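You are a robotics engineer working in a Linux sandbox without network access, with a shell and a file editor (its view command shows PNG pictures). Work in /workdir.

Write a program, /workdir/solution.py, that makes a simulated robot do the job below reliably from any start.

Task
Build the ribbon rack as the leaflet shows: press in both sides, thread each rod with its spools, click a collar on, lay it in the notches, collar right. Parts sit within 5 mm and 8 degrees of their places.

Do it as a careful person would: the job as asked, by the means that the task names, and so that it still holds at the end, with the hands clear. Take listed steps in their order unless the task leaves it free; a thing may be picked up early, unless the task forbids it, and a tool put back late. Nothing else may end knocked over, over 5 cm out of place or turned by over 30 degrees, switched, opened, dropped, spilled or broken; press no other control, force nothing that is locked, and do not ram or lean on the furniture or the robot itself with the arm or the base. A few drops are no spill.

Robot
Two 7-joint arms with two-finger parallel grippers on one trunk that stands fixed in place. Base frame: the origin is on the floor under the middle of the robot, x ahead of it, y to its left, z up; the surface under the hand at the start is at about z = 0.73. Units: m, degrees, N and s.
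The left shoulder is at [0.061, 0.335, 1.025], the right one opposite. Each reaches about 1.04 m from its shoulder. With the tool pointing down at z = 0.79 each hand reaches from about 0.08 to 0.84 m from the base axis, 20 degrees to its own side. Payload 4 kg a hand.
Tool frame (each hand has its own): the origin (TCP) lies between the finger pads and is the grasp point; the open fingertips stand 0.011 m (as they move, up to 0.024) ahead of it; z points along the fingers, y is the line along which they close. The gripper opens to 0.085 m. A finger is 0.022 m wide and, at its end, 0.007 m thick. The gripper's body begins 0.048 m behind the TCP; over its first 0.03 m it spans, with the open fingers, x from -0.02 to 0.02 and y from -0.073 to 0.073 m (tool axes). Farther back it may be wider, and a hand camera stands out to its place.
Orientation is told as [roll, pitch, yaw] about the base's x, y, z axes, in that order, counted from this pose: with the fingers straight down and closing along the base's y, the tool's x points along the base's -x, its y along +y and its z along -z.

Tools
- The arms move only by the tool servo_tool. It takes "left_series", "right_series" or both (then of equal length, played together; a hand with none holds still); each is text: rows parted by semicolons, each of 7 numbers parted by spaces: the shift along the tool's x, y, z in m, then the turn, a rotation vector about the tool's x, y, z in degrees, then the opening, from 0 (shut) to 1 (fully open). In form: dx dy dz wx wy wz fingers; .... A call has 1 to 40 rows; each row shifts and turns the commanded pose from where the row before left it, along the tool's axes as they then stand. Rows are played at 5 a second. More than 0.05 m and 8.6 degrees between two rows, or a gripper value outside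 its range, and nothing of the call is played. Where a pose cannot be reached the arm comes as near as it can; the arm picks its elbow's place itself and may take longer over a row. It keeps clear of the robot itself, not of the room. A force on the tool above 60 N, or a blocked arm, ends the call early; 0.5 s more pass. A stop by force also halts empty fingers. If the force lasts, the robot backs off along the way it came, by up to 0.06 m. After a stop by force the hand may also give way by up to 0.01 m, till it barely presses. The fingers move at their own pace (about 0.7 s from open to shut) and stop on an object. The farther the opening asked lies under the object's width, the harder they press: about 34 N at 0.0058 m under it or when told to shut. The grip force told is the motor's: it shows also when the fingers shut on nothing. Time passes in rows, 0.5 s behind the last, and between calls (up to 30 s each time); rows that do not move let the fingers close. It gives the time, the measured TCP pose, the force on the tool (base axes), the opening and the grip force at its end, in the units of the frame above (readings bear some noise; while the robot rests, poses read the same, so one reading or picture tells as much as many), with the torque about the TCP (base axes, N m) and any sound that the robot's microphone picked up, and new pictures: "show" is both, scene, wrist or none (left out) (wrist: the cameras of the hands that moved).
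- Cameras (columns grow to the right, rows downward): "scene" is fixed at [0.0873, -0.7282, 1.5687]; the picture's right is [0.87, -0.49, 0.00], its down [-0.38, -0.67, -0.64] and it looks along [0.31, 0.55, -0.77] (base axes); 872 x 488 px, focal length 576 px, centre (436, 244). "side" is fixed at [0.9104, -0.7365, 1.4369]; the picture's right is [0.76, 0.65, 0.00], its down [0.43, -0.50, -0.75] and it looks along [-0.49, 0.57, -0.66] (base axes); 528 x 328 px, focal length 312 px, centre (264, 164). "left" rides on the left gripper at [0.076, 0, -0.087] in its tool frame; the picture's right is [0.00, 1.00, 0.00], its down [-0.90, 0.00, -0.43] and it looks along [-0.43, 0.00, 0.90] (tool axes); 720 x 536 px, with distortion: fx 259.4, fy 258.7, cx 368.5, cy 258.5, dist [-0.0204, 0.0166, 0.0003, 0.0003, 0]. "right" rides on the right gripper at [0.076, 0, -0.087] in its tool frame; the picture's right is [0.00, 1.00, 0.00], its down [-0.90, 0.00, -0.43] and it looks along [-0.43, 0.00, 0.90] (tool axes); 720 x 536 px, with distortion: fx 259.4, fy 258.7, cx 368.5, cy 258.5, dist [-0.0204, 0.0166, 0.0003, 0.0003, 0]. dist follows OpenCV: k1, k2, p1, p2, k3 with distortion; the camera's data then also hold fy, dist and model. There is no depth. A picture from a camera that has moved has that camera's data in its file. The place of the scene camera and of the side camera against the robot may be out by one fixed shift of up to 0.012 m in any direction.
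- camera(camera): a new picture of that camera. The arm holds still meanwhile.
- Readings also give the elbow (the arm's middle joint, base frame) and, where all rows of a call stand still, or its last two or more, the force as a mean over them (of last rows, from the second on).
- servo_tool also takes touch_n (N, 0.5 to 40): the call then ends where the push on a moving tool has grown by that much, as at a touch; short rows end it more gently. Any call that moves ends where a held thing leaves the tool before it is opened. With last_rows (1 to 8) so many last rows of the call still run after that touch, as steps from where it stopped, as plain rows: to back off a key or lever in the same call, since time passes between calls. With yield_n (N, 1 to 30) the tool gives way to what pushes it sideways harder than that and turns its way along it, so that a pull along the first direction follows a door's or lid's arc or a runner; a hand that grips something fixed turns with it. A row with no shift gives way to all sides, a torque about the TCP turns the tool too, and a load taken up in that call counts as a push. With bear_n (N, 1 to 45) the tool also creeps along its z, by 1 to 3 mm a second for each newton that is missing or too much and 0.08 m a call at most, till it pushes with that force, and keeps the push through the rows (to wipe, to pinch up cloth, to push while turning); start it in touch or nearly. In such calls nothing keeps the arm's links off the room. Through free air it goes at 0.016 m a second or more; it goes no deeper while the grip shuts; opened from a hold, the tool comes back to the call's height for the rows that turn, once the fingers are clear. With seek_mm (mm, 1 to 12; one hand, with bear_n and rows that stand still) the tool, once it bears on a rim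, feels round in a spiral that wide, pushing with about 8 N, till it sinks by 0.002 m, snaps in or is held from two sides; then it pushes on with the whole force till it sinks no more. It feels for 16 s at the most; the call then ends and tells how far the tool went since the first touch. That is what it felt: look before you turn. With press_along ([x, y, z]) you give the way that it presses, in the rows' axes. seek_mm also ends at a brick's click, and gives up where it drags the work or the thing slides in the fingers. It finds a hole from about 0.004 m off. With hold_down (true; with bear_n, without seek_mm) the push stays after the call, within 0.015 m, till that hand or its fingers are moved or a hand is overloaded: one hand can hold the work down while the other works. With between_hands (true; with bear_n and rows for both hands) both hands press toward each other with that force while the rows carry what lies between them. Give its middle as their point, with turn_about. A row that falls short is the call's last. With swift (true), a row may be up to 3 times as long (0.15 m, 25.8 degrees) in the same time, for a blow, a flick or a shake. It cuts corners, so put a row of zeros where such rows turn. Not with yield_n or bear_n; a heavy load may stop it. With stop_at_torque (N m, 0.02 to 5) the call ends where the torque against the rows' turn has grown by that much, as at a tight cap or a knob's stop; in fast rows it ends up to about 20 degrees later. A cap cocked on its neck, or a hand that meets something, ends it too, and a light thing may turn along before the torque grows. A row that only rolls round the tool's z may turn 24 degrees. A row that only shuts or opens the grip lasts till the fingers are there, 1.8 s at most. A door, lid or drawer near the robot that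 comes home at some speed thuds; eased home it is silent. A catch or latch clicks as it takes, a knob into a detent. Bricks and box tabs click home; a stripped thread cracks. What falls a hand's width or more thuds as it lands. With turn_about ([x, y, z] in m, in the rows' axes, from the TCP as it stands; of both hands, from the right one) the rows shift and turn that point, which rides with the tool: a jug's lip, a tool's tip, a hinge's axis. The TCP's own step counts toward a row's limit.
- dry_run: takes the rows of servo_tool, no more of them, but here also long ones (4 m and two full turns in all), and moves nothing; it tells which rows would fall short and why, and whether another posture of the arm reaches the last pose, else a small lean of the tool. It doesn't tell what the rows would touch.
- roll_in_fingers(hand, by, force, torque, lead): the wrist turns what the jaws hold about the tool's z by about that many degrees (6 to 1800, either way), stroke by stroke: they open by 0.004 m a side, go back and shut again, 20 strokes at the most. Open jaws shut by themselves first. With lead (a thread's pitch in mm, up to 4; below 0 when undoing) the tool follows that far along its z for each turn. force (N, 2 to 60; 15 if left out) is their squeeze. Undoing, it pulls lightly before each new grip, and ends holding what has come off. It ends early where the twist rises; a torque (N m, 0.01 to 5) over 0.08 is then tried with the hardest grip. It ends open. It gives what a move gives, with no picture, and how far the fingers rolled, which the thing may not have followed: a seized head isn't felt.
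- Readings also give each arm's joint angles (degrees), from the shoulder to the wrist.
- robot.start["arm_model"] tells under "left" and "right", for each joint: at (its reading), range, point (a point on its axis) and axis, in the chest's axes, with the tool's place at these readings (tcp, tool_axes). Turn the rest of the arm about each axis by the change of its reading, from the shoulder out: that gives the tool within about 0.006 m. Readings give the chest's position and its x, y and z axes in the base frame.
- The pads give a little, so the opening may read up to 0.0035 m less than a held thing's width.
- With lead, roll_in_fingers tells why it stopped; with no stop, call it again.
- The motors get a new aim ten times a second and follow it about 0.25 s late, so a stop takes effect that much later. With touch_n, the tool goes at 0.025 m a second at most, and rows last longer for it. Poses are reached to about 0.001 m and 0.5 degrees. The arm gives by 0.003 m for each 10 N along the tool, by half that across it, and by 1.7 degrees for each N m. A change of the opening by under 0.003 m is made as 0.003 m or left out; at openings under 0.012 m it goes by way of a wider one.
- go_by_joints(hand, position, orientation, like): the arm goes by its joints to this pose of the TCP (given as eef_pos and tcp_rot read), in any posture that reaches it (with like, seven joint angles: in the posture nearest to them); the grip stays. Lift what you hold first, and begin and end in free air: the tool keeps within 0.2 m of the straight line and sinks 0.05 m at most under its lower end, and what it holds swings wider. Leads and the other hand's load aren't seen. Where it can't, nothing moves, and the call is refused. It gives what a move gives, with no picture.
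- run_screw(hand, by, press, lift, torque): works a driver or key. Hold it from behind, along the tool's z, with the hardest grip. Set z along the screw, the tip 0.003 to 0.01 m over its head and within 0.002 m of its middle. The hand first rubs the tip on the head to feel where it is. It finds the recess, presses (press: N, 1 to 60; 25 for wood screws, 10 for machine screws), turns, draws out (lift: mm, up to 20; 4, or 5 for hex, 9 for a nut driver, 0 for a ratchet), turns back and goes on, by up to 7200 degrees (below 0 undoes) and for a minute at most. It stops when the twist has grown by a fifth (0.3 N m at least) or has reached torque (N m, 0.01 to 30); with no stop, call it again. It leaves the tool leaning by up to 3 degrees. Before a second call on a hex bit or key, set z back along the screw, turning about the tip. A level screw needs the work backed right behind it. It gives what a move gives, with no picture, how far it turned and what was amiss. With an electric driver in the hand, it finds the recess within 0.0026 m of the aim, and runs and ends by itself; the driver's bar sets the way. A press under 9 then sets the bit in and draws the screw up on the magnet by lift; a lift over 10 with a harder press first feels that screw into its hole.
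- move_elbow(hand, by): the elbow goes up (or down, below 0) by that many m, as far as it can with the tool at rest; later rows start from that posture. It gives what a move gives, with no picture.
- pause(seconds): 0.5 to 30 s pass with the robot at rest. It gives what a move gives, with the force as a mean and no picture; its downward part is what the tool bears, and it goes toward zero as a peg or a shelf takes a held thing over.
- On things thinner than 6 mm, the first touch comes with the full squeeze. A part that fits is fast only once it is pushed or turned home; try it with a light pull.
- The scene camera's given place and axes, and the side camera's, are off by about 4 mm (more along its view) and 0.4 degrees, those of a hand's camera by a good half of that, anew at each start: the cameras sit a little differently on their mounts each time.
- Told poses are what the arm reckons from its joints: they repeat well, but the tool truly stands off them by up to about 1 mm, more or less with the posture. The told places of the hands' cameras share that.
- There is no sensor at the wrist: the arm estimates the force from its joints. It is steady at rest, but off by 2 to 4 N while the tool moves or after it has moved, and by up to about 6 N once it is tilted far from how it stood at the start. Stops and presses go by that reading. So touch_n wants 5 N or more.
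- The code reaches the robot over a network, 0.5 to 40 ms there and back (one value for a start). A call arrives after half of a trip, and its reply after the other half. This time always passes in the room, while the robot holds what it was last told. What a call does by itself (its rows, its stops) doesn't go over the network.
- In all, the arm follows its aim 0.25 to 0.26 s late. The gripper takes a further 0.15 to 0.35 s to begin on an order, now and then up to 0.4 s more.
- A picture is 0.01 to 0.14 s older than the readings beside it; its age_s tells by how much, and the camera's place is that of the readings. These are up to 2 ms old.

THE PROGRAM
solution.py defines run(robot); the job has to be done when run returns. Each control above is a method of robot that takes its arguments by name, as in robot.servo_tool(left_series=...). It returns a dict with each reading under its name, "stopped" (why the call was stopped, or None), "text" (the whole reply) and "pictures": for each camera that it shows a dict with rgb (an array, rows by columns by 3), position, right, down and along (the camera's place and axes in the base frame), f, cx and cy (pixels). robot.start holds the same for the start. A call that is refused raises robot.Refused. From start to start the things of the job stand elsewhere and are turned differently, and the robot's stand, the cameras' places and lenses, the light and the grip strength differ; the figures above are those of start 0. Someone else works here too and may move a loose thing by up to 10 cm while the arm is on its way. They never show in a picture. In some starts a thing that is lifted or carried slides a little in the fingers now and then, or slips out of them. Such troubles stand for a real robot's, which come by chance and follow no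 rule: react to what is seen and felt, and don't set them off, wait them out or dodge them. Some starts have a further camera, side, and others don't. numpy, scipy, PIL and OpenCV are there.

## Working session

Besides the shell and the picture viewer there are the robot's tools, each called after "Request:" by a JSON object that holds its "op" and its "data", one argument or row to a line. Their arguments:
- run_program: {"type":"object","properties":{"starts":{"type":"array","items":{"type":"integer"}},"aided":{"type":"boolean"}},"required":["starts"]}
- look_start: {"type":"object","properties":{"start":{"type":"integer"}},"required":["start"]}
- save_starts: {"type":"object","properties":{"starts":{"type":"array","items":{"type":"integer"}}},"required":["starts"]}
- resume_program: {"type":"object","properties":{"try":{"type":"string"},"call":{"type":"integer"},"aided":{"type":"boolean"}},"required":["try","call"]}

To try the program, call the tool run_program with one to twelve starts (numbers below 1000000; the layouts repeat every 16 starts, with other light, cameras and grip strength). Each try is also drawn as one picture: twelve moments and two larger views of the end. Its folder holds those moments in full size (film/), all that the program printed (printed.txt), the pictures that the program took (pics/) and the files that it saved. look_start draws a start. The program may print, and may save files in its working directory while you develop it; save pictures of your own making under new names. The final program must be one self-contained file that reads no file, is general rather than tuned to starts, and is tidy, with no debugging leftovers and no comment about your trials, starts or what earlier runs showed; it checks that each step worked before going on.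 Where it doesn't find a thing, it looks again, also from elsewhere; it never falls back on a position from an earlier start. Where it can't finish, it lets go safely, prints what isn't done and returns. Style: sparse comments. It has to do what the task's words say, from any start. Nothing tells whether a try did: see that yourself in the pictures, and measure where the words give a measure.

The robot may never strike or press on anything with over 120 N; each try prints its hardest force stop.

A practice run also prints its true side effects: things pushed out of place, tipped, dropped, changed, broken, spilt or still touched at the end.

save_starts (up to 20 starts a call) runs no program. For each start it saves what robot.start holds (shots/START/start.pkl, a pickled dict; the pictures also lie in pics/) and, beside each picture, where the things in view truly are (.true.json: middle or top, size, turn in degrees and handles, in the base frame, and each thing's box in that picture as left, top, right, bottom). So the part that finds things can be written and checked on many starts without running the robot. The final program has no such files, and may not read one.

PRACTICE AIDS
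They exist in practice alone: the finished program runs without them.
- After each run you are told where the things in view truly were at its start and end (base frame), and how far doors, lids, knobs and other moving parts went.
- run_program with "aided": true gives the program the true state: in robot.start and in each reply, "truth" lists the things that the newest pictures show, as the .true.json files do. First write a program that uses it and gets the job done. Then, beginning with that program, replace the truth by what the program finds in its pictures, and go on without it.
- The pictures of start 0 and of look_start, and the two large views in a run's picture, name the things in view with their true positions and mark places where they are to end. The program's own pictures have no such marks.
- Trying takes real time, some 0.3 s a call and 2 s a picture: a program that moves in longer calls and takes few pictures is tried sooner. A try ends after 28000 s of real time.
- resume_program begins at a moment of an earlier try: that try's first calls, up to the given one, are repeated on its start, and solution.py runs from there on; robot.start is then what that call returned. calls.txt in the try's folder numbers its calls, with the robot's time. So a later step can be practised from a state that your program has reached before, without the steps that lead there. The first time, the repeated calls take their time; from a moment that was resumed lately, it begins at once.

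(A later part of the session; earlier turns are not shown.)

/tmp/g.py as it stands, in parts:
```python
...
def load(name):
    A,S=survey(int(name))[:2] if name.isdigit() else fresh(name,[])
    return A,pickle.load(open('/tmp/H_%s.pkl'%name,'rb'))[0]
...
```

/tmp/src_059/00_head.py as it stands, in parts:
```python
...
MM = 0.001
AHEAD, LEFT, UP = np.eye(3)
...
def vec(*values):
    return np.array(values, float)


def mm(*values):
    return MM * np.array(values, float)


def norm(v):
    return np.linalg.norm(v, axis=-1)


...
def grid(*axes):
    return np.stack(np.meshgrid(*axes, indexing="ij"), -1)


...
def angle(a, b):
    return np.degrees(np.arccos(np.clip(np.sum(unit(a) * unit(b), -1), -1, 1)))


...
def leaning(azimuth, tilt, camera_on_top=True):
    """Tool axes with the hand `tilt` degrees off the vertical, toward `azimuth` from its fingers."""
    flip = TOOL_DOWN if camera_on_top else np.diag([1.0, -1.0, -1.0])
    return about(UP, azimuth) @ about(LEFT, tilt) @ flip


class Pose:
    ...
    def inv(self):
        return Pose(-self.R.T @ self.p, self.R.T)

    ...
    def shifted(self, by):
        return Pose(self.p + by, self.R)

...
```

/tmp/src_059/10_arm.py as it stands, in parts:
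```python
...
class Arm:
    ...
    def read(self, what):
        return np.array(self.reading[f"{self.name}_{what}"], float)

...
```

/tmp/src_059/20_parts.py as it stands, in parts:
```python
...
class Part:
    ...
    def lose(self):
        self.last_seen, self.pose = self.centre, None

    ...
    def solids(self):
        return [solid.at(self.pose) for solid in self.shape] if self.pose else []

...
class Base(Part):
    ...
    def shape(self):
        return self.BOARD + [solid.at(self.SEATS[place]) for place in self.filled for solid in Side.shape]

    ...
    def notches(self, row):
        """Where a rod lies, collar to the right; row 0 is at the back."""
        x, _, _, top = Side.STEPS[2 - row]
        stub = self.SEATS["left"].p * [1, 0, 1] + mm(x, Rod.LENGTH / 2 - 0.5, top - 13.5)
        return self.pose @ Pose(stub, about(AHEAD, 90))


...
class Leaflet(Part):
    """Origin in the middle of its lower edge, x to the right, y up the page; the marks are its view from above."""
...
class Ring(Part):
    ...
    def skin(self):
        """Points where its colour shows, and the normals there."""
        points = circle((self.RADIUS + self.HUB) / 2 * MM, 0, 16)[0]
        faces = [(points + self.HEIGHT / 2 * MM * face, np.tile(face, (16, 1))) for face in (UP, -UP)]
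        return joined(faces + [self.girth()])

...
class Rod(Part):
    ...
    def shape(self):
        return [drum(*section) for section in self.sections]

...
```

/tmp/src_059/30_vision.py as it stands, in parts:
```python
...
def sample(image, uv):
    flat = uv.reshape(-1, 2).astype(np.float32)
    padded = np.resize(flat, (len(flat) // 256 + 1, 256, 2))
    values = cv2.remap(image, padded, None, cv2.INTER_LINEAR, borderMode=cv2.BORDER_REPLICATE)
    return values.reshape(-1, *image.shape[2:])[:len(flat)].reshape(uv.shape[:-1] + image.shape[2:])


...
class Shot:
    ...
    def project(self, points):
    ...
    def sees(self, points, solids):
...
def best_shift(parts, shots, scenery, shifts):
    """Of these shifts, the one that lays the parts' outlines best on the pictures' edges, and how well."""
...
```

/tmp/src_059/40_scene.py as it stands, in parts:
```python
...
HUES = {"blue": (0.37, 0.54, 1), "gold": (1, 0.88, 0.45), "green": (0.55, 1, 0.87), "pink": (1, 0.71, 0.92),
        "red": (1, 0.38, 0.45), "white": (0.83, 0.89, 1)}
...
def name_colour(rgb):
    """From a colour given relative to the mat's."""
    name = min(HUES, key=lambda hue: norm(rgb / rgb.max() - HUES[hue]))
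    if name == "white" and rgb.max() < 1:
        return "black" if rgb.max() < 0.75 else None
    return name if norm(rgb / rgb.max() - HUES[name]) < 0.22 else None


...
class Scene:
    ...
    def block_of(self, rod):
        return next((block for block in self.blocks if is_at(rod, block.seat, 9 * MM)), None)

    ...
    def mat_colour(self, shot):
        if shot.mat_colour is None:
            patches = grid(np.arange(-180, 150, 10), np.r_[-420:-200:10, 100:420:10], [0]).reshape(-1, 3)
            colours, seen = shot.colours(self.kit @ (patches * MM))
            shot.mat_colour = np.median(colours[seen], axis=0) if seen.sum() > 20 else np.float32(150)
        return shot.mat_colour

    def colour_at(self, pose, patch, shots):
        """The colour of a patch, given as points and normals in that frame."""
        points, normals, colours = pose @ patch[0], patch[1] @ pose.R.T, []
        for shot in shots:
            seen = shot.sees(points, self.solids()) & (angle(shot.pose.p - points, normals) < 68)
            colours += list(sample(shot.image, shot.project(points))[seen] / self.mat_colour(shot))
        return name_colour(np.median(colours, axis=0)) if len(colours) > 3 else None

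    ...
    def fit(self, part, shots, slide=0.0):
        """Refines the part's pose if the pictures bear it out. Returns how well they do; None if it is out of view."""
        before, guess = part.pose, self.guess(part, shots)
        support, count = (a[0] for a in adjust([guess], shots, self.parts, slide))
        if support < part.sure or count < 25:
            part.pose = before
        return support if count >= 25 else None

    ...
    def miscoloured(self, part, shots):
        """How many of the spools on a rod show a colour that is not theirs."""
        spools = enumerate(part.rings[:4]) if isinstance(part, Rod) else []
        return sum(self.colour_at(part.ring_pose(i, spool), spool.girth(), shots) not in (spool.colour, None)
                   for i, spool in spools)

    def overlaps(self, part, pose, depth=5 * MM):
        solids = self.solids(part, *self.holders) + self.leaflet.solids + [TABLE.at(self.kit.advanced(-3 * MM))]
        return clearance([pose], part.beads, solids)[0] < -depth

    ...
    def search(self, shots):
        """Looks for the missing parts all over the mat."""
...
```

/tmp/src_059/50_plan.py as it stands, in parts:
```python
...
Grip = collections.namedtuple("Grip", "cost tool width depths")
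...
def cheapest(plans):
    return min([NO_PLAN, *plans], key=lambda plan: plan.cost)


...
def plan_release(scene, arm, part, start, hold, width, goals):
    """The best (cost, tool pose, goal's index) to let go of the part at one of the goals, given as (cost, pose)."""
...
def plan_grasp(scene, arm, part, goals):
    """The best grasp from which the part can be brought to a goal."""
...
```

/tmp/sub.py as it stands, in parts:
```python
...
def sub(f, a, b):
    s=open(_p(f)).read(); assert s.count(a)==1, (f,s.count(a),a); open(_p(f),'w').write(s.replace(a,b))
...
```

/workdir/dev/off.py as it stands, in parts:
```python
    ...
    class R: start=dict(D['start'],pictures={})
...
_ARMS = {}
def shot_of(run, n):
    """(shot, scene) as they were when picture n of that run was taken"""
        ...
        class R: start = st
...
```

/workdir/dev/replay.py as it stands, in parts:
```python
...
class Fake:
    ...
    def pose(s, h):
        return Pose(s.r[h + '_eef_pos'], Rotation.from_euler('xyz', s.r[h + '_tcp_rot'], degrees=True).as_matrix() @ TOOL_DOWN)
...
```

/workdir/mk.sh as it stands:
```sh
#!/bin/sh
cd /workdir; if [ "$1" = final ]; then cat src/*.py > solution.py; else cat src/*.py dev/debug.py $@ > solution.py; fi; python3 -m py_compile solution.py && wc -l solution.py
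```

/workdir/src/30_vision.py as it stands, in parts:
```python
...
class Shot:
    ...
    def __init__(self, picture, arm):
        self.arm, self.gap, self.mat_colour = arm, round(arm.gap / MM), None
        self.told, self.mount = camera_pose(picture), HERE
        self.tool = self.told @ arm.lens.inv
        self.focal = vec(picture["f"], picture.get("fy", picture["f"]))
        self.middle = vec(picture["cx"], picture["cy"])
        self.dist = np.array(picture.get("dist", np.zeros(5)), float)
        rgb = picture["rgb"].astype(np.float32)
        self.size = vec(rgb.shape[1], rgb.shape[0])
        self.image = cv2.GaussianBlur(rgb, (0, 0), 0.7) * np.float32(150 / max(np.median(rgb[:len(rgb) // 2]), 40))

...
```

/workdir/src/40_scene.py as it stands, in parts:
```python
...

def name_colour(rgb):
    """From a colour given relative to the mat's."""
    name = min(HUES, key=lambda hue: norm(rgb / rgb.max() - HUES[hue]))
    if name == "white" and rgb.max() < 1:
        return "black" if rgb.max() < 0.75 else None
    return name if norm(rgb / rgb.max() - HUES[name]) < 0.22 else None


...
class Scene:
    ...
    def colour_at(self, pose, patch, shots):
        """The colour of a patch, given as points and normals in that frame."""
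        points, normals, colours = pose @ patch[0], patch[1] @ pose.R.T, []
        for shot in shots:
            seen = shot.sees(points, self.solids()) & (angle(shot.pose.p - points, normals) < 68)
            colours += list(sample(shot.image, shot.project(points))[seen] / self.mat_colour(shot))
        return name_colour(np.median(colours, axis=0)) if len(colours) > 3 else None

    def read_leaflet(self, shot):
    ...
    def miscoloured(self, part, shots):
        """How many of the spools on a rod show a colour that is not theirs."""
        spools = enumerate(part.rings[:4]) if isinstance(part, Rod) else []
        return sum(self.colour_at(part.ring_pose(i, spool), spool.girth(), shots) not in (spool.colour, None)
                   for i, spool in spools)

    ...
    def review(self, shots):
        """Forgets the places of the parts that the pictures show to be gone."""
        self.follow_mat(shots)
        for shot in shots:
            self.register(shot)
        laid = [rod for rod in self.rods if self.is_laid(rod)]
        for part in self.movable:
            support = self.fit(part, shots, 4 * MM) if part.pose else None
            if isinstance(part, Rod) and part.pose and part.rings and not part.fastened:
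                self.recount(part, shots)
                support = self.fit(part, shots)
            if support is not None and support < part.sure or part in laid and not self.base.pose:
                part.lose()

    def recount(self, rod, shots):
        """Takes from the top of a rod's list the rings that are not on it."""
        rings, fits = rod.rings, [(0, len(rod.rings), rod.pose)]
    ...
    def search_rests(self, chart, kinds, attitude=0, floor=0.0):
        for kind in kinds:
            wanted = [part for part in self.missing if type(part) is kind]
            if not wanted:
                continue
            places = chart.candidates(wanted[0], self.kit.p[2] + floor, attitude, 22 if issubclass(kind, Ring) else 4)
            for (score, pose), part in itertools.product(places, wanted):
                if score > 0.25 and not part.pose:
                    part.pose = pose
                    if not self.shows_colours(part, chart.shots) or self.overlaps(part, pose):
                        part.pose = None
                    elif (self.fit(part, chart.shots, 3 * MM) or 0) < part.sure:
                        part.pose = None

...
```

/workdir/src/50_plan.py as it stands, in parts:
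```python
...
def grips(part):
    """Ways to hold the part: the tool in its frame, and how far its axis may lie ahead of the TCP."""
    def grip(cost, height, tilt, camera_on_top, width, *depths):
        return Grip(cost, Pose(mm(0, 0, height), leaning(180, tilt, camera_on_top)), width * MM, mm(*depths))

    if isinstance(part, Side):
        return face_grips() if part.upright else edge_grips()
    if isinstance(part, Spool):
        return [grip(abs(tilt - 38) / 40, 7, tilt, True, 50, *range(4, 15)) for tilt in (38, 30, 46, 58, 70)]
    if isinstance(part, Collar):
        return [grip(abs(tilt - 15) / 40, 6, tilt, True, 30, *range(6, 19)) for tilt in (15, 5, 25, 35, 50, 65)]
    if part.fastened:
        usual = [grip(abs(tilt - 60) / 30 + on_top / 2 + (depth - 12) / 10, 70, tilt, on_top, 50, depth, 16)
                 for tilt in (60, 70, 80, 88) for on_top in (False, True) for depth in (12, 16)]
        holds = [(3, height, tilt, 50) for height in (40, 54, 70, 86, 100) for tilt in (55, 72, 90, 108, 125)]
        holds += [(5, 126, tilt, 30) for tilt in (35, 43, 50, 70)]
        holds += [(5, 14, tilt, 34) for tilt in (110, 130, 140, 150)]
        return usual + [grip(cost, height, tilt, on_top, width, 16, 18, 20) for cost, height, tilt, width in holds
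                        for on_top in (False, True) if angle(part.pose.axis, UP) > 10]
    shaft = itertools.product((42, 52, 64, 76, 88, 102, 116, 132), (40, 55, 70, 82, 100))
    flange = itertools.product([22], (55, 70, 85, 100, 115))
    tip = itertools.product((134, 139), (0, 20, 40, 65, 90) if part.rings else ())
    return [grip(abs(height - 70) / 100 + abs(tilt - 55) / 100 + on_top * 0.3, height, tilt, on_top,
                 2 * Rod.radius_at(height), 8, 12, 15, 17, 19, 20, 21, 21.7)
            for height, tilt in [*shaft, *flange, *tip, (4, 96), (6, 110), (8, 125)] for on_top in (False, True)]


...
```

View /workdir/v/x.png

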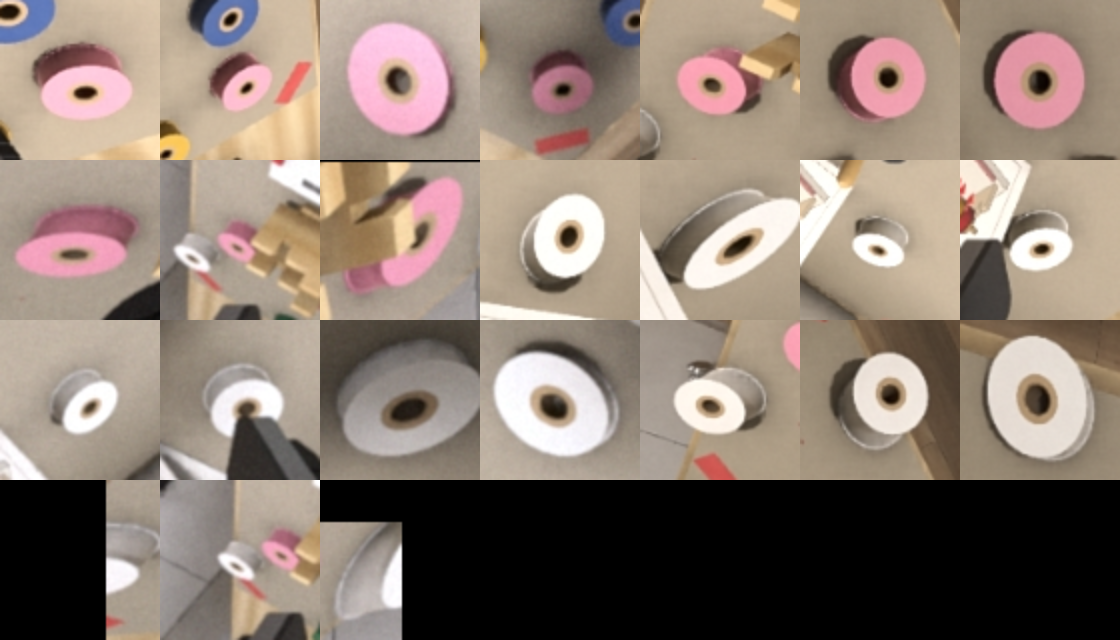

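```bash
cd /workdir && nproc && cat > /tmp/colstat.py <<'E'
exec(open('/workdir/dev/off.py').read())
import os, multiprocessing as mp
def one(run):
    try:
        log=open('/workdir/runs/%s/log.txt'%run).read()
        if not log.lstrip().startswith('0.0 SURVEY') or not os.path.exists('/workdir/runs/%s/s010.pkl'%run): return []
        got=[shot_of(run,i) for i in range(11)]; W=got[10][1]; shots=[g[0] for g in got[:10]]
        raws=[np.float32(pickle.load(open('/workdir/runs/%s/s%03d.pkl'%(run,i),'rb'))['pic']['rgb']) for i in range(10)]
        if not W.rows: return []
        out=[]
        def grab(kind,colour,pose,patch,idx):
            pts,nor=pose@patch[0],patch[1]@pose.R.T; rows=[]
            for i in idx:
                sh=shots[i]; seen=sh.sees(pts,W.solids())&(angle(sh.pose.p-pts,nor)<68); uv=sh.project(pts)
                rows+=list(np.c_[sample(sh.image,uv)/W.mat_colour(sh),sample(raws[i],uv),np.full(len(uv),i)][seen])
            out.append((run,kind,colour,np.array(rows)))
        for r in W.rings:
            if r.pose: grab('ring',r.colour,r.pose,r.skin(),range(10))
        page=W.leaflet.pose
        slides = grid(np.arange(-12, 13), np.arange(-12, 13), [0]).reshape(-1, 3) * MM @ page.R.T
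        score, slide = best_shift([W.leaflet], [shots[1]], [], slides)
        cell = grid([-1.5, 0, 1.5], [-5, 0, 5], [0]).reshape(-1, 3) * MM
        for y,row in zip(Leaflet.ROWS,W.rows):
            for x,c in zip(Leaflet.CELLS,row): grab('leaf',c,page.shifted(slide),(cell+mm(x,y,0),UP),[1])
        return out
    except Exception as e:
        return []
runs=[os.path.basename(r) for r in sorted(glob.glob('/workdir/runs/0*')) if os.path.exists(r+'/s010.pkl')]
print(len(runs))
with mp.Pool(4) as p: D=sum(p.map(one,runs),[])
pickle.dump(D,open('/tmp/col.pkl','wb')); print(len(D), len({d[0] for d in D}))
E
OMP_NUM_THREADS=1 timeout 570 python3 /tmp/colstat.py
```

```text
2
82
1994 74
```

```bash
cd /workdir && cat > /tmp/colev.py <<'E'
exec(open('/workdir/dev/off.py').read())
D=pickle.load(open('/tmp/col.pkl','rb'))
def med(a): return np.median(a[:,:3],axis=0)
def uncl(a):
    k=a[:,3:6].max(1)<248
    b=a[k] if k.sum()>=max(4,len(a)//8) else a
    h=np.median(b[:,:3]/b[:,:3].max(1,keepdims=True),axis=0)
    return h/h.max()*np.median(a[:,:3].max(1))
for kind in('ring','leaf'):
  for c in list(HUES)+['black']:
    for name,f in(('med',med),('uncl',uncl)):
        for single in (0,1)[:1+(kind=='ring')]:
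            S=[d[3] for d in D if d[1]==kind and d[2]==c and len(d[3])>3]
            if single: S=[a[a[:,6]==i] for a in S for i in set(a[:,6]) if (a[:,6]==i).sum()>3]
            if not S: continue
            V=np.array([f(a) for a in S]); H=V/V.max(1,keepdims=True)
            names=[name_colour(v) for v in V]
            print(kind,c,name,'single' if single else 'all',len(V),'hue',np.median(H,0),'lo',np.percentile(H,0.5,axis=0),'hi',np.percentile(H,99.5,axis=0),'g/r %.2f %.2f'%tuple(np.percentile(V[:,1]/V[:,0],[0,100])),dict(collections.Counter(n for n in names if n!=c)))
E
python3 /tmp/colev.py
```

```text
ring blue med all 148 hue [0.35 0.52 1.  ] lo [0.29 0.49 1.  ] hi [0.44 0.59 1.  ] g/r 1.24 1.72 {}
ring blue med single 857 hue [0.35 0.53 1.  ] lo [0.27 0.47 1.  ] hi [0.6  0.71 1.  ] g/r 0.99 1.82 {'black': 2, None: 12}
ring blue uncl all 148 hue [0.35 0.53 1.  ] lo [0.29 0.48 1.  ] hi [0.43 0.58 1.  ] g/r 1.34 1.71 {}
ring blue uncl single 857 hue [0.35 0.53 1.  ] lo [0.28 0.47 1.  ] hi [0.65 0.72 1.  ] g/r 1.01 1.79 {None: 19}
ring gold med all 148 hue [1.   0.87 0.41] lo [1.   0.84 0.33] hi [1.   0.91 0.48] g/r 0.84 0.93 {}
ring gold med single 729 hue [1.   0.87 0.42] lo [1.   0.83 0.3 ] hi [1.   0.93 0.63] g/r 0.82 0.95 {None: 2}
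ring gold uncl all 148 hue [1.   0.86 0.41] lo [1.   0.84 0.33] hi [1.   0.9  0.49] g/r 0.84 0.92 {}
ring gold uncl single 729 hue [1.   0.87 0.42] lo [1.   0.82 0.29] hi [1.   0.93 0.63] g/r 0.79 0.94 {}
ring green med all 148 hue [0.53 1.   0.87] lo [0.44 1.   0.75] hi [0.62 1.   0.92] g/r 1.61 2.31 {}
ring green med single 843 hue [0.53 1.   0.87] lo [0.42 0.97 0.71] hi [0.94 1.   1.  ] g/r 0.80 2.38 {'black': 4, None: 6, 'pink': 2}
ring green uncl all 148 hue [0.52 1.   0.86] lo [0.44 1.   0.78] hi [0.59 1.   0.9 ] g/r 1.69 2.26 {}
ring green uncl single 843 hue [0.53 1.   0.87] lo [0.43 0.99 0.71] hi [0.83 1.   1.  ] g/r 0.77 2.39 {'black': 4, None: 8}
ring pink med all 147 hue [1.   0.72 0.95] lo [0.94 0.66 0.84] hi [1.   0.79 1.  ] g/r 0.65 0.86 {'white': 1}
ring pink med single 746 hue [1.   0.71 0.95] lo [0.89 0.64 0.79] hi [1.   0.82 1.  ] g/r 0.60 0.93 {None: 2, 'white': 6}
ring pink uncl all 147 hue [1.   0.71 0.94] lo [1.   0.66 0.77] hi [1.   0.74 1.  ] g/r 0.65 0.74 {}
ring pink uncl single 746 hue [1.   0.71 0.95] lo [0.91 0.64 0.74] hi [1.   0.77 1.  ] g/r 0.62 0.88 {None: 1, 'white': 1}
ring red med all 147 hue [1.   0.36 0.43] lo [1.   0.31 0.37] hi [1.   0.42 0.5 ] g/r 0.30 0.43 {}
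ring red med single 830 hue [1.   0.35 0.43] lo [1.   0.28 0.32] hi [1.   0.74 0.71] g/r 0.26 0.99 {None: 9, 'white': 2, 'pink': 3}
ring red uncl all 147 hue [1.   0.36 0.43] lo [1.   0.31 0.36] hi [1.   0.4  0.47] g/r 0.30 0.40 {}
ring red uncl single 830 hue [1.   0.36 0.43] lo [1.   0.29 0.33] hi [1.   0.7  0.68] g/r 0.27 0.93 {None: 11, 'pink': 3, 'gold': 1}
ring white med all 146 hue [0.81 0.88 1.  ] lo [0.75 0.84 1.  ] hi [0.88 0.93 1.  ] g/r 1.05 1.16 {}
ring white med single 840 hue [0.81 0.88 1.  ] lo [0.68 0.79 1.  ] hi [0.94 0.96 1.  ] g/r 1.01 1.20 {None: 14, 'black': 3}
ring white uncl all 146 hue [0.82 0.88 1.  ] lo [0.77 0.85 1.  ] hi [0.96 0.96 1.  ] g/r 1.00 1.13 {}
ring white uncl single 840 hue [0.81 0.88 1.  ] lo [0.69 0.79 1.  ] hi [0.99 0.98 1.  ] g/r 0.97 1.17 {None: 14, 'black': 3}
ring black med all 222 hue [0.75 0.82 1.  ] lo [0.68 0.76 1.  ] hi [0.83 0.88 1.  ] g/r 1.00 1.19 {}
ring black med single 1612 hue [0.75 0.83 1.  ] lo [0.63 0.74 0.93] hi [1.   0.96 1.  ] g/r 0.89 1.21 {None: 161, 'white': 2}
ring black uncl all 222 hue [0.76 0.83 1.  ] lo [0.69 0.79 1.  ] hi [0.79 0.85 1.  ] g/r 1.06 1.15 {}
ring black uncl single 1612 hue [0.76 0.83 1.  ] lo [0.63 0.74 0.94] hi [1.   0.93 1.  ] g/r 0.87 1.20 {None: 160, 'pink': 3, 'white': 2}
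leaf blue med all 148 hue [0.37 0.54 1.  ] lo [0.33 0.5  1.  ] hi [0.43 0.58 1.  ] g/r 1.30 1.56 {}
leaf blue uncl all 148 hue [0.37 0.54 1.  ] lo [0.33 0.5  1.  ] hi [0.43 0.58 1.  ] g/r 1.32 1.59 {}
leaf gold med all 148 hue [1.   0.85 0.45] lo [1.   0.82 0.37] hi [1.  0.9 0.5] g/r 0.82 0.91 {}
leaf gold uncl all 148 hue [1.   0.86 0.45] lo [1.   0.82 0.37] hi [1.  0.9 0.5] g/r 0.82 0.91 {}
leaf green med all 148 hue [0.56 1.   0.87] lo [0.5  1.   0.78] hi [0.6  1.   0.92] g/r 1.64 2.02 {}
leaf green uncl all 148 hue [0.56 1.   0.87] lo [0.5  1.   0.78] hi [0.6  1.   0.92] g/r 1.64 2.01 {}
leaf pink med all 148 hue [1.   0.68 0.89] lo [1.   0.65 0.81] hi [1.   0.72 0.99] g/r 0.65 0.73 {}
leaf pink uncl all 148 hue [1.   0.68 0.89] lo [1.   0.65 0.81] hi [1.   0.72 0.99] g/r 0.65 0.73 {}
leaf red med all 148 hue [1.   0.4  0.48] lo [1.   0.35 0.39] hi [1.   0.43 0.55] g/r 0.35 0.44 {}
leaf red uncl all 148 hue [1.   0.4  0.48] lo [1.   0.35 0.39] hi [1.   0.43 0.54] g/r 0.34 0.43 {}
leaf white med all 148 hue [0.84 0.92 1.  ] lo [0.76 0.86 1.  ] hi [0.93 0.98 1.  ] g/r 1.03 1.16 {}
leaf white uncl all 148 hue [0.84 0.92 1.  ] lo [0.76 0.87 1.  ] hi [0.93 0.98 1.  ] g/r 1.03 1.16 {}
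```

```bash
cd /workdir && cat /tmp/sub.py; python3 - <<'E'
exec(open('/tmp/sub.py').read())
sub(30,'''        self.size = vec(rgb.shape[1], rgb.shape[0])
''','''        self.size, self.burnt = vec(rgb.shape[1], rgb.shape[0]), np.float32(rgb.max(2) > 247)
''')
sub(40,'''        """The colour of a patch, given as points and normals in that frame."""
        points, normals, colours = pose @ patch[0], patch[1] @ pose.R.T, []
        for shot in shots:
            seen = shot.sees(points, self.solids()) & (angle(shot.pose.p - points, normals) < 68)
            colours += list(sample(shot.image, shot.project(points))[seen] / self.mat_colour(shot))
        return name_colour(np.median(colours, axis=0)) if len(colours) > 3 else None
''','''        """The colour of a patch, given as points and normals in that frame. Burnt-out pixels tell little of hue."""
        points, normals, colours, sound = pose @ patch[0], patch[1] @ pose.R.T, [], []
        for shot in shots:
            seen = shot.sees(points, self.solids()) & (angle(shot.pose.p - points, normals) < 68)
            colours += list(sample(shot.image, shot.project(points))[seen] / self.mat_colour(shot))
            sound += list(sample(shot.burnt, shot.project(points))[seen] < 0.5)
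        if len(colours) < 4:
            return None
        brightness = np.maximum(np.max(colours, axis=1), 0.01)
        hues = colours / brightness[:, None]
        hue = np.median(hues[sound] if sum(sound) >= max(4, len(hues) // 8) else hues, axis=0)
        return name_colour(hue / max(hue.max(), 0.01), np.median(brightness))
''')
sub(40,'''def name_colour(rgb):
    """From a colour given relative to the mat's."""
    name = min(HUES, key=lambda hue: norm(rgb / rgb.max() - HUES[hue]))
    if name == "white" and rgb.max() < 1:
        return "black" if rgb.max() < 0.75 else None
    return name if norm(rgb / rgb.max() - HUES[name]) < 0.22 else None
''','''def name_colour(hue, brightness):
    """From a colour given relative to the mat's."""
    name = min(HUES, key=lambda name: norm(hue - HUES[name]))
    if name == "white" and brightness < 1:
        return "black" if brightness < 0.75 else None
    return name if norm(hue - HUES[name]) < 0.22 else None
''')
sub(40,'''        """How many of the spools on a rod show a colour that is not theirs."""
        spools =''','''        """How many of the part's spools show a colour that is not theirs."""
        if isinstance(part, Spool):
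            return self.colour_at(part.pose, part.skin(), shots) in HUES.keys() - {part.colour}
        spools =''')
sub(40,'''                support = self.fit(part, shots)
            if support is not None and support < part.sure or part in laid and not self.base.pose:
                part.lose()
''','''                support = self.fit(part, shots)
            if isinstance(part, Spool) and support and self.miscoloured(part, shots):
                support = 0
            if support is not None and support < part.sure or part in laid and not self.base.pose:
                part.lose()
''')
sub(40,'''                    elif (self.fit(part, chart.shots, 3 * MM) or 0) < part.sure:
''','''                    elif (self.fit(part, chart.shots, 3 * MM) or 0) < part.sure or self.overlaps(part, part.pose):
''')
E
grep -n "miscoloured\|name_colour" src/*.py dev/*.py | cut -c1-170
```

```text
import glob as _g
def _p(f): return _g.glob('/workdir/src/%02d*.py'%int(f))[0]
def sub(f, a, b):
    s=open(_p(f)).read(); assert s.count(a)==1, (f,s.count(a),a); open(_p(f),'w').write(s.replace(a,b))
def between(f,a,b):
    s=open(_p(f)).read(); i=s.index(a); return s[i:s.index(b,i)] if b else s[i:]
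src/40_scene.py:16:def name_colour(hue, brightness):
src/40_scene.py:145:        return name_colour(hue / max(hue.max(), 0.01), np.median(brightness))
src/40_scene.py:171:        return self.miscoloured(part, shots) < 2
src/40_scene.py:173:    def miscoloured(self, part, shots):
src/40_scene.py:206:            if isinstance(part, Spool) and support and self.miscoloured(part, shots):
src/60_job.py:203:            doubt = 0.004 * slide + 0.001 * abs(pitch) + abs(slip) + 0.05 * self.scene.miscoloured(part, [shot])
```

```bash
cd /workdir && cat /tmp/s.py; (LAST=11 timeout 300 python3 dev/replay.py 059_start158; cut -c1-230 runs/replay/log.txt | grep -v "  shot \|^ *[0-9.]*      ") 
```

```text
exec(open('/workdir/dev/bench.py').read())
import json
for name in sys.argv[1:]:
    if name.isdigit(): A, S, T, b = survey(int(name)); n=int(name)
    else: A, S = fresh(name); n=int(name.split('start')[1])%16
    arms=list(A.values()); t0=time.time()
    W = Scene(); calibrate_on_pads(A['right'], S[:1]); W.anchor(S[:1])
    for a in arms: calibrate_on_pads(a, [s for s in S if s.arm is a])
    W.calibrate(S, arms, 15*MM); W.lay_out()
    if name.isdigit(): W.rings += [Spool(c) for c in list(HUES) * 2]
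    else: W.read_leaflet(S[1])
    W.search(S); W.calibrate(S,arms)
    T=[t for f in glob.glob('/workdir/shots/%d/pics/*.true.json'%n) for t in (lambda T:T if isinstance(T,list) else T['things'])(json.load(open(f)))]
    C=np.array([t['centre'] for t in T])
    err=lambda p:(p.centre-C[norm(C-p.centre).argmin()])*1e3
    sup=lambda p:100*adjust([Guess(p,1e-3,1e-3)],S,W.parts,reaches=(1.5,))[0][0]
    E=np.array([err(p) for p in W.rings if isinstance(p,Spool) and p.pose])
    print(name,'%.0fs'%(time.time()-t0),'MISSING' if W.missing else '',*W.missing,'| spools',E.mean(0).round(1),'max %.1f'%norm(E).max(),'min sup %d'%min(sup(p) for p in W.rings if p.pose),'| rods',*['%.1f/%d'%(norm(err(p)),sup(p)) for p in W.rods if p.pose],'| sides',*['%d'%sup(p) for p in W.sides if p.pose],*['%s tilt %d sup %d'%(p,angle(p.pose.axis,UP),sup(p)) for p in W.rings if p.pose and angle(p.pose.axis,UP)>3],flush=True)
    pickle.dump((W,[a.mount for a in arms]),open('/tmp/H_%s.pkl'%name,'wb'))
   0.0 SURVEY
  74.2   search missing | rods (array([-73.5, 124.7,  13.8]), array([15.3, 13. , 39.8])) (array([ -6.4, 135.2,   3.8]), array([ -6.4, 135.7, 148.8])) (array([ 71.1, 102.7,  13.7]), array([-70.7, 115.4,  40.9]))
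  74.2 STAND 2
  74.2   TAKE rod [  0.3 109.5  26.6] 2.40 left az290 tilt6 cam-0.1 in part [ 7.7 -1.8 43.1] open 19
 110.0   (off by 209 mm at 051_left.json)
 110.0   fit rod 82/99 moved [-0.2  0.9 -0.2] tilt 79.5
 110.0 out of pictures
```

```bash
cd /workdir && (OMP_NUM_THREADS=1 timeout 560 python3 /tmp/s.py 0 1 2 3 4 5 6 7 > /tmp/sa.txt 2>&1 & OMP_NUM_THREADS=1 timeout 560 python3 /tmp/s.py 8 9 10 11 12 13 14 15 > /tmp/sb.txt 2>&1; wait); cut -c1-220 /tmp/sa.txt /tmp/sb.txt
```

```text
0 19s  | spools [-0.7  0.5 -1.3] max 3.4 min sup 80 | rods 1.8/77 1.6/74 1.5/79 | sides 74 73
1 21s  | spools [ 0.5  0.6 -1.3] max 2.3 min sup 83 | rods 1.1/71 1.2/75 1.2/75 | sides 71 75
2 19s  | spools [-0.1  0.8 -0.6] max 2.3 min sup 71 | rods 1.6/78 1.5/72 1.7/73 | sides 72 74
3 19s  | spools [ 0.9 -0.6  0.1] max 2.0 min sup 76 | rods 1.4/72 1.1/77 1.1/79 | sides 71 76
4 19s  | spools [-0.5  0.6 -0.9] max 2.5 min sup 76 | rods 1.6/68 1.5/72 1.4/73 | sides 69 66
5 18s  | spools [-0.4  1.1 -1. ] max 2.5 min sup 83 | rods 1.4/73 2.1/70 1.5/77 | sides 74 73
6 23s  | spools [-0.1  0.3 -0.9] max 1.8 min sup 74 | rods 1.1/79 1.0/71 0.3/72 | sides 63 65
7 18s  | spools [ 0.4  0.4 -0.8] max 2.0 min sup 81 | rods 0.6/72 0.7/75 0.8/70 | sides 69 69
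8 19s  | spools [-0.5  0.9 -0.8] max 2.7 min sup 79 | rods 1.7/73 1.7/80 1.6/77 | sides 71 71
9 19s  | spools [ 0.  -0.2 -1.3] max 2.1 min sup 72 | rods 1.7/73 0.4/73 0.6/69 | sides 71 70
10 19s  | spools [ 0.3  0.3 -1. ] max 2.4 min sup 80 | rods 0.6/73 0.8/75 0.6/74 | sides 73 73
11 23s  | spools [-0.1  1.  -0.4] max 2.5 min sup 79 | rods 1.4/77 1.4/77 1.3/74 | sides 72 74 red spool tilt 20 sup 88
12 19s  | spools [-0.9  0.9 -1.7] max 2.8 min sup 81 | rods 1.4/74 1.2/75 1.7/77 | sides 73 72
13 24s  | spools [ 1.1  0.8 -0.5] max 2.6 min sup 78 | rods 1.5/73 1.3/75 1.3/79 | sides 78 79 pink spool tilt 17 sup 78
14 20s  | spools [ 0.7 -0.5 -0. ] max 1.5 min sup 80 | rods 1.1/77 0.9/76 1.3/77 | sides 73 75
15 18s  | spools [-0.2  0.5 -1. ] max 2.3 min sup 76 | rods 1.0/72 0.5/72 0.8/74 | sides 72 70
```

```bash
cd /workdir && grep -n "LAY\|CLICK" -A9 runs/063_start158/log.txt | grep -v "^[0-9]*- *[0-9.]*      " | cut -c1-190 | head -70
```

```text
140: 387.6 CLICK_COLLAR rod
149- 402.2   press True
150: 403.7 LAY rod
151- 403.7   TAKE rod [-105.9  135.2   75.9] 1.68 right az294 tilt59 cam-0.9 in part [ 4.2 -9.5 76. ] open 66
152- 408.5   shot 37 right bias [-0.6 -0.4 -0.2] j [ 17.  46.  12. 111.  68.  77.  21.]
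153- 408.5   fit rod 67/281 moved [-0.  -0.1 -1.1] tilt 0.0
154- 424.5   shot 38 right bias [-0.2 -0.4 -0.6] j [  -0.   37.   -4.   96.   37.   51. -112.]
155- 424.5   fit base 84/102 moved [-0.   0.  -0.2] tilt 0.0
156- 424.5   measure az269 tilt30 cam+0.5 hold [-0.3  0.1 -0.7] [ 0.   0.3 -0.1] gap 50.0 supports 21/246 20/231 19/248 19/244 17/248 30/153 84/102
--
245: 660.8 CLICK_COLLAR rod
252- 672.8   press True
253: 674.3 LAY rod
254- 674.3   TAKE rod [ -6.1 136.3  74.9] 4.61 left az60 tilt59 cam+0.9 in part [ 5.2  9.  76. ] open 66
255- 680.3   shot 64 left bias [-0.   1.4 -0.4] j [ 16.  68. -53.  82. -12.  59. 109.]
256- 680.3   fit rod 71/241 moved [-0.2 -0.1  0.1] tilt 0.0
257- 695.3   shot 65 left bias [-0.3  1.9 -0.3] j [-72.  69.   6.  44.  41.  89.   0.]
258- 695.3   fit base 65/166 moved [-0.7  1.7 -0.2] tilt 0.0
259- 695.3   measure az220 tilt50 cam-0.4 hold [0.8 1.1 0.7] [-0.  -0.1 -0. ] gap 49.6 supports 22/123 19/107 20/141 16/114 25/133 30/93 65/166
--
331: 881.0 CLICK_COLLAR rod
340- 895.4   press True
341: 896.9 LAY rod
342- 896.9   TAKE rod [ 94.5 134.   76.3] 5.69 left az78 tilt80 cam+1.0 in part [ 3.3 15.4 72.8] open 66
343- 908.9   shot 82 left bias [ 0.1  1.7 -0.5] j [ 24.  86. -62.  75. -19.  54. 115.]
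344- 908.9   fit rod 74/142 moved [ 0.4  2.6 -0.6] tilt 0.0
345- 923.5   shot 83 left bias [-0.1  1.8 -0.1] j [-68.  50.  -4.  76.  40.  61.  -5.]
346- 923.5   fit base 73/203 moved [0.3 0.  0.3] tilt 0.0
347- 923.5   measure az200 tilt31 cam-0.2 hold [0.1 0.1 1.2] [ 0.  -0.7  0.1] gap 50.0 supports 22/82 17/99 30/82 18/90 25/78 20/82 73/203
```

```bash
cd /workdir && cat > /tmp/laycases.py <<'E'
import glob,re,os,pickle
cases={}
for run in sorted(glob.glob('/workdir/runs/0*/log.txt')):
    name=run.split('/')[-2]; L=open(run).read().splitlines()
    if not L or 'SURVEY' not in L[0] or int(name[:3])<20: continue
    got=[]
    for i,l in enumerate(L):
        if ' LAY rod' in l and i>0 and 'press True' in L[i-1]:
            for m in L[i:i+8]:
                s=re.search(r'shot (\d+) ',m)
                if s: got.append(int(s.group(1))); break
    if len(got)==3 and all(os.path.exists('/workdir/runs/%s/s%03d.pkl'%(name,n)) for n in got): cases[int(name.split('start')[1])%16]=(name,got)
print(sorted(cases.items())); pickle.dump(cases,open('/tmp/laycases.pkl','wb'))
E
python3 /tmp/laycases.py
cat > /tmp/layev.py <<'E'
exec(open('/workdir/dev/off.py').read())
cases=pickle.load(open('/tmp/laycases.pkl','rb'))
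def att(t):
    back=-t.axis; return "az%d t%d c%+.0f"%(np.degrees(np.arctan2(back[1],back[0]))%360,angle(back,UP),t.R[2,0])
def G(height):
    def grip(cost,height,tilt,top,width,*depths): return Grip(cost,Pose(mm(0,0,height),leaning(180,tilt,top)),width*MM,mm(*depths))
    return lambda part:[grip(abs(tilt-60)/30+on_top/2+(depth-12)/10,height,tilt,on_top,50,depth,16) for tilt in (45,52,60,70,80,88) for on_top in (False,True) for depth in (12,16)]
for k in map(int,sys.argv[1:]):
    if k not in cases: continue
    run,ns=cases[k]
    for n in ns:
        s,W=shot_of(run,n); A=_ARMS['/workdir/runs/'+run]
        rod=next(r for r in W.rods if r.fastened and W.block_of(r)); out=[]
        goals=[(60*l,W.base.notches(rod.row).shifted(l*UP)) for l in mm(0,4,8,12)]
        for h in (70,33,107):
            grips=G(h); p=cheapest(plan_grasp(W,a,rod,goals) for a in A.values())
            if p.arm:
                rel=plan_release(W,p.arm,rod,p.tool,p.tool.inv@rod.pose,p.width,goals)
                out.append('%d: %.1f %s %s -> %s lift%d'%(h,p.cost,p.arm.name[0],att(p.tool),att(rel[1]),rel[2]*4))
            else: out.append('%d: none'%h)
        print(k,rod.row,*['%-48s'%o for o in out],flush=True)
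E
(OMP_NUM_THREADS=1 timeout 560 python3 /tmp/layev.py 0 1 2 3 4 5 6 7 > /tmp/sa.txt 2>&1 & OMP_NUM_THREADS=1 timeout 560 python3 /tmp/layev.py 8 9 10 11 12 13 14 15 > /tmp/sb.txt 2>&1; wait); cut -c1-220 /tmp/sa.txt /tmp/sb.txt
```

```text
[(0, ('031_start96', [45, 63, 110])), (1, ('031_start97', [38, 56, 74])), (2, ('036_start98', [40, 68, 86])), (3, ('036_start99', [57, 75, 93])), (4, ('031_start100', [31, 49, 67])), (5, ('031_start101', [46, 73, 100])), (6, ('045_start134', [40, 58, 76])), (7, ('036_start103', [34, 61, 79])), (8, ('031_start104', [37, 55, 74])), (9, ('031_start105', [37, 55, 73])), (10, ('036_start106', [37, 55, 73])), (11, ('031_start107', [35, 53, 72])), (12, ('036_start108', [37, 55, 73])), (13, ('031_start109', [34, 52, 70])), (14, ('063_start158', [37, 64, 82])), (15, ('036_start111', [38, 56, 74]))]
0 0 70: 0.2 r az293 t60 c-1 -> az269 t29 c+0 lift0   33: 0.9 r az173 t59 c-1 -> az269 t29 c+0 lift0   107: 1.1 r az173 t79 c-1 -> az269 t9 c+0 lift0  
0 1 70: 1.9 l az77 t69 c-1 -> az203 t56 c+0 lift0    33: 2.4 l az95 t59 c-1 -> az213 t64 c+0 lift0    107: 3.2 l az65 t87 c+1 -> az182 t36 c-0 lift0  
0 2 70: 3.1 l az71 t59 c+1 -> az223 t45 c-0 lift8    33: 3.0 l az89 t44 c+1 -> az232 t61 c-0 lift0    107: 2.8 l az95 t87 c-1 -> az182 t42 c+0 lift0  
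1 0 70: 0.2 r az293 t59 c-1 -> az269 t29 c+0 lift0   33: 0.9 r az191 t60 c-1 -> az269 t29 c+0 lift0   107: 1.1 l az65 t79 c-1 -> az269 t9 c+0 lift0   
1 1 70: 1.8 l az95 t70 c-1 -> az204 t56 c+0 lift0    33: 1.8 l az89 t60 c-1 -> az217 t54 c+0 lift0    107: 2.9 r az191 t80 c-1 -> az199 t31 c+0 lift8 
1 2 70: 2.5 l az107 t69 c-1 -> az208 t45 c+0 lift0   33: 2.5 l az83 t59 c-1 -> az220 t49 c+0 lift0    107: 2.3 l az107 t87 c-1 -> az182 t48 c+0 lift0 
2 0 70: 0.2 r az294 t60 c-1 -> az270 t29 c+0 lift0   33: 1.2 l az60 t59 c-1 -> az270 t29 c+0 lift0    107: 1.1 l az216 t79 c-1 -> az270 t9 c+0 lift0  
2 1 70: 1.2 l az101 t69 c-1 -> az204 t56 c+0 lift0   33: 1.5 l az83 t59 c-1 -> az213 t64 c+0 lift0    107: 2.7 r az197 t80 c-1 -> az196 t37 c+0 lift12
2 2 70: 1.5 l az120 t60 c-1 -> az215 t59 c+0 lift4   33: 1.5 l az96 t60 c-1 -> az217 t54 c+0 lift0    107: 1.8 l az114 t80 c-1 -> az193 t48 c+0 lift0 
3 0 70: 0.2 r az288 t59 c-1 -> az269 t29 c+0 lift0   33: 0.9 r az192 t59 c-1 -> az269 t29 c+0 lift0   107: 1.1 r az192 t79 c-1 -> az269 t9 c+0 lift0  
3 1 70: 1.7 l az95 t70 c-1 -> az205 t50 c+0 lift0    33: 1.9 l az83 t60 c-1 -> az217 t54 c+0 lift0    107: 2.9 r az191 t80 c-1 -> az199 t31 c+0 lift12
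3 2 70: 2.7 l az107 t69 c-1 -> az208 t45 c+0 lift0   33: 2.6 l az83 t59 c-1 -> az220 t49 c+0 lift4    107: 2.4 l az107 t87 c-1 -> az182 t48 c+0 lift0 
4 0 70: 0.2 r az270 t59 c-1 -> az270 t29 c+0 lift0   33: 0.9 r az186 t59 c-1 -> az270 t29 c+0 lift0   107: 1.2 r az192 t79 c-1 -> az270 t9 c+0 lift0  
4 1 70: 1.5 l az66 t69 c-1 -> az202 t61 c+0 lift0    33: 1.7 l az66 t59 c-1 -> az212 t69 c+0 lift0    107: 3.0 r az180 t80 c-1 -> az196 t37 c+0 lift12
4 2 70: 1.7 l az114 t59 c-1 -> az215 t59 c+0 lift4   33: 1.9 l az90 t59 c-1 -> az218 t54 c+0 lift0    107: 2.0 l az102 t87 c-1 -> az182 t48 c+0 lift0 
5 0 70: 0.2 r az294 t59 c-1 -> az269 t29 c+0 lift0   33: 0.8 r az174 t60 c-1 -> az269 t29 c+0 lift0   107: 1.1 r az174 t80 c-1 -> az269 t9 c+0 lift0  
5 1 70: 1.9 l az66 t70 c-1 -> az202 t61 c+0 lift0    33: 2.0 l az72 t60 c+1 -> az217 t54 c-0 lift0    107: 3.0 l az66 t80 c+1 -> az196 t37 c-0 lift12 
5 2 70: 2.1 l az78 t59 c+1 -> az217 t54 c-0 lift0    33: 2.3 l az90 t59 c+1 -> az220 t49 c-0 lift0    107: 2.4 l az90 t87 c-1 -> az182 t48 c+0 lift0  
6 0 70: 0.2 r az293 t59 c-1 -> az269 t29 c+0 lift0   33: 0.9 r az179 t59 c-1 -> az259 t30 c+0 lift0   107: 1.3 r az179 t79 c-1 -> az239 t11 c+0 lift0 
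6 1 70: 1.7 l az77 t69 c+1 -> az203 t56 c-0 lift0    33: 1.8 l az83 t59 c+1 -> az217 t54 c-0 lift0    107: 2.5 r az149 t79 c-1 -> az199 t31 c+0 lift0 
6 2 70: 1.6 l az102 t59 c+1 -> az217 t54 c-0 lift0   33: 1.8 l az96 t59 c+1 -> az217 t54 c-0 lift0    107: 2.2 l az102 t87 c-1 -> az182 t54 c+0 lift4 
7 0 70: 0.2 r az293 t59 c-1 -> az269 t29 c+0 lift0   33: 1.1 l az107 t60 c-1 -> az259 t30 c+0 lift0   107: 1.2 l az107 t88 c-1 -> az269 t1 c+0 lift0  
7 1 70: 1.3 l az119 t70 c-1 -> az202 t61 c+0 lift0   33: 1.6 l az65 t60 c-1 -> az212 t69 c+0 lift0    107: 2.6 r az191 t80 c-1 -> az196 t37 c+0 lift12
7 2 70: 1.3 l az119 t59 c-1 -> az215 t59 c+0 lift4   33: 1.6 l az89 t59 c-1 -> az217 t54 c+0 lift0    107: 1.8 l az113 t79 c-1 -> az193 t48 c+0 lift0 
8 0 70: 0.2 r az293 t59 c-1 -> az269 t30 c+1 lift0   33: 1.0 r az191 t59 c-1 -> az269 t30 c+1 lift0   107: 1.2 r az275 t69 c-1 -> az269 t20 c+0 lift4 
8 1 70: 1.3 l az119 t69 c-1 -> az202 t61 c+0 lift0   33: 1.7 l az65 t59 c-1 -> az211 t69 c+0 lift0    107: 2.6 r az185 t79 c-1 -> az196 t37 c+0 lift12
8 2 70: 1.6 l az119 t60 c-1 -> az215 t59 c+0 lift4   33: 1.8 l az89 t60 c-1 -> az213 t64 c+0 lift4    107: 2.0 l az113 t80 c-1 -> az191 t54 c+0 lift0 
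9 0 70: 0.2 r az294 t59 c-1 -> az269 t29 c+0 lift0   33: 1.0 r az198 t60 c-1 -> az269 t29 c+0 lift0   107: 1.2 r az294 t59 c-1 -> az269 t29 c+0 lift12
9 1 70: 1.3 l az120 t69 c-1 -> az202 t61 c+0 lift0   33: 1.8 l az66 t59 c-1 -> az212 t69 c+0 lift0    107: 2.6 r az186 t80 c-1 -> az196 t37 c+0 lift12
9 2 70: 1.4 l az90 t59 c-1 -> az215 t59 c+0 lift4    33: 1.7 l az96 t59 c-1 -> az215 t59 c+0 lift0    107: 1.8 l az96 t79 c-1 -> az193 t48 c+0 lift0  
10 0 70: 0.2 r az293 t59 c-1 -> az269 t29 c+0 lift0   33: 0.9 r az173 t59 c-1 -> az269 t29 c+0 lift0   107: 1.1 r az173 t79 c-1 -> az269 t9 c+0 lift0  
10 1 70: 1.9 l az65 t69 c-1 -> az203 t56 c+0 lift0    33: 2.4 r az119 t51 c-1 -> az226 t58 c+0 lift0   107: 2.9 r az155 t87 c-1 -> az183 t36 c+0 lift0 
10 2 70: 3.3 l az71 t60 c+1 -> az224 t45 c-0 lift12   33: 3.3 l az95 t45 c+1 -> az233 t61 c-0 lift0    107: 3.0 l az95 t88 c-1 -> az182 t42 c+0 lift0  
11 0 70: 0.2 r az293 t60 c-1 -> az269 t29 c+0 lift0   33: 0.8 r az179 t59 c-1 -> az269 t29 c+0 lift0   107: 1.2 r az185 t79 c-1 -> az269 t9 c+0 lift0  
11 1 70: 1.6 l az83 t69 c-1 -> az202 t61 c+0 lift0    33: 1.7 l az89 t59 c-1 -> az212 t69 c+0 lift0    107: 3.0 l az233 t70 c+1 -> az215 t35 c-0 lift8 
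11 2 70: 1.9 l az77 t59 c-1 -> az215 t59 c+0 lift4    33: 2.1 l az95 t59 c-1 -> az215 t59 c+0 lift0    107: 2.2 l az89 t87 c-1 -> az182 t48 c+0 lift0  
12 0 70: 0.2 r az269 t60 c-1 -> az269 t29 c+0 lift0   33: 1.0 r az173 t59 c-1 -> az269 t29 c+0 lift0   107: 1.1 r az173 t79 c-1 -> az269 t9 c+0 lift0  
12 1 70: 1.7 l az71 t70 c+1 -> az204 t56 c-0 lift0    33: 2.0 l az77 t60 c+1 -> az215 t59 c-0 lift0    107: 2.5 r az149 t87 c-1 -> az183 t36 c+0 lift0 
12 2 70: 1.9 r az161 t52 c-1 -> az226 t58 c+0 lift0   33: 1.9 l az89 t60 c+1 -> az217 t54 c-0 lift0    107: 2.4 l az89 t80 c+1 -> az193 t48 c-0 lift0  
13 0 70: 0.2 r az270 t59 c-1 -> az269 t29 c+0 lift0   33: 0.8 r az180 t59 c-1 -> az269 t29 c+0 lift0   107: 1.2 r az186 t79 c-1 -> az269 t9 c+0 lift0  
13 1 70: 1.6 l az78 t69 c-1 -> az202 t61 c+0 lift0    33: 1.9 l az96 t59 c-1 -> az212 t69 c+0 lift0    107: 2.9 l az72 t87 c+1 -> az183 t36 c-0 lift0  
13 2 70: 1.9 l az78 t60 c-1 -> az215 t59 c+0 lift4    33: 2.1 l az84 t60 c+1 -> az217 t54 c-0 lift0    107: 2.2 l az90 t88 c-1 -> az182 t48 c+0 lift0  
14 0 70: 0.2 r az294 t59 c-1 -> az269 t29 c+0 lift0   33: 0.8 r az174 t60 c-1 -> az269 t29 c+0 lift0   107: 1.1 r az174 t80 c-1 -> az269 t9 c+0 lift0  
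14 1 70: 3.1 l az60 t59 c+1 -> az220 t49 c-0 lift4    33: 3.2 l az54 t59 c+1 -> az220 t49 c-0 lift0    107: 3.4 l az90 t88 c-1 -> az182 t42 c+0 lift8  
14 2 70: 4.0 l az78 t80 c+1 -> az199 t31 c-0 lift8    33: 4.1 l az84 t70 c+1 -> az216 t35 c-0 lift12   107: 3.6 r az138 t88 c-1 -> az184 t24 c+0 lift12
15 0 70: 0.2 r az293 t60 c-1 -> az269 t29 c+0 lift0   33: 0.9 r az185 t59 c-1 -> az269 t29 c+0 lift0   107: 1.2 r az191 t79 c-1 -> az269 t9 c+0 lift0  
15 1 70: 1.4 l az71 t69 c-1 -> az202 t61 c+0 lift0    33: 1.6 l az71 t59 c-1 -> az212 t69 c+0 lift0    107: 2.9 r az137 t87 c-1 -> az183 t36 c+0 lift0 
15 2 70: 1.7 l az77 t59 c-1 -> az215 t59 c+0 lift4    33: 1.9 l az89 t59 c-1 -> az215 t59 c+0 lift0    107: 2.0 l az89 t79 c-1 -> az193 t48 c+0 lift0  
```

```bash
cd /workdir && python3 - <<'E'
exec(open('/tmp/sub.py').read())
sub(50,'''        usual = [grip(abs(tilt - 60) / 30 + on_top / 2 + (depth - 12) / 10, 70, tilt, on_top, 50, depth, 16)
                 for tilt in (60, 70, 80, 88) for on_top in (False, True) for depth in (12, 16)]
        holds = [(3, height, tilt, 50) for height in (40, 54, 70, 86, 100) for tilt in (55, 72, 90, 108, 125)]
''','''        # By an end spool where there is room, so that the pads do not clamp two loose spools against each other.
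        usual = [grip(abs(tilt - 60) / 30 + on_top / 2 + (depth - 12) / 10, height, tilt, on_top, 50, depth, 16)
                 for height, tilt in itertools.product((32, 108), (52, 60, 70, 80, 88))
                 for on_top in (False, True) for depth in (12, 16)]
        holds = [(3 + 2 * (40 < height < 100), height, tilt, 50)
                 for height in (32, 108, 54, 70, 86) for tilt in (55, 72, 90, 108, 125)]
''')
E
./mk.sh
```

```text
2396 solution.py
```

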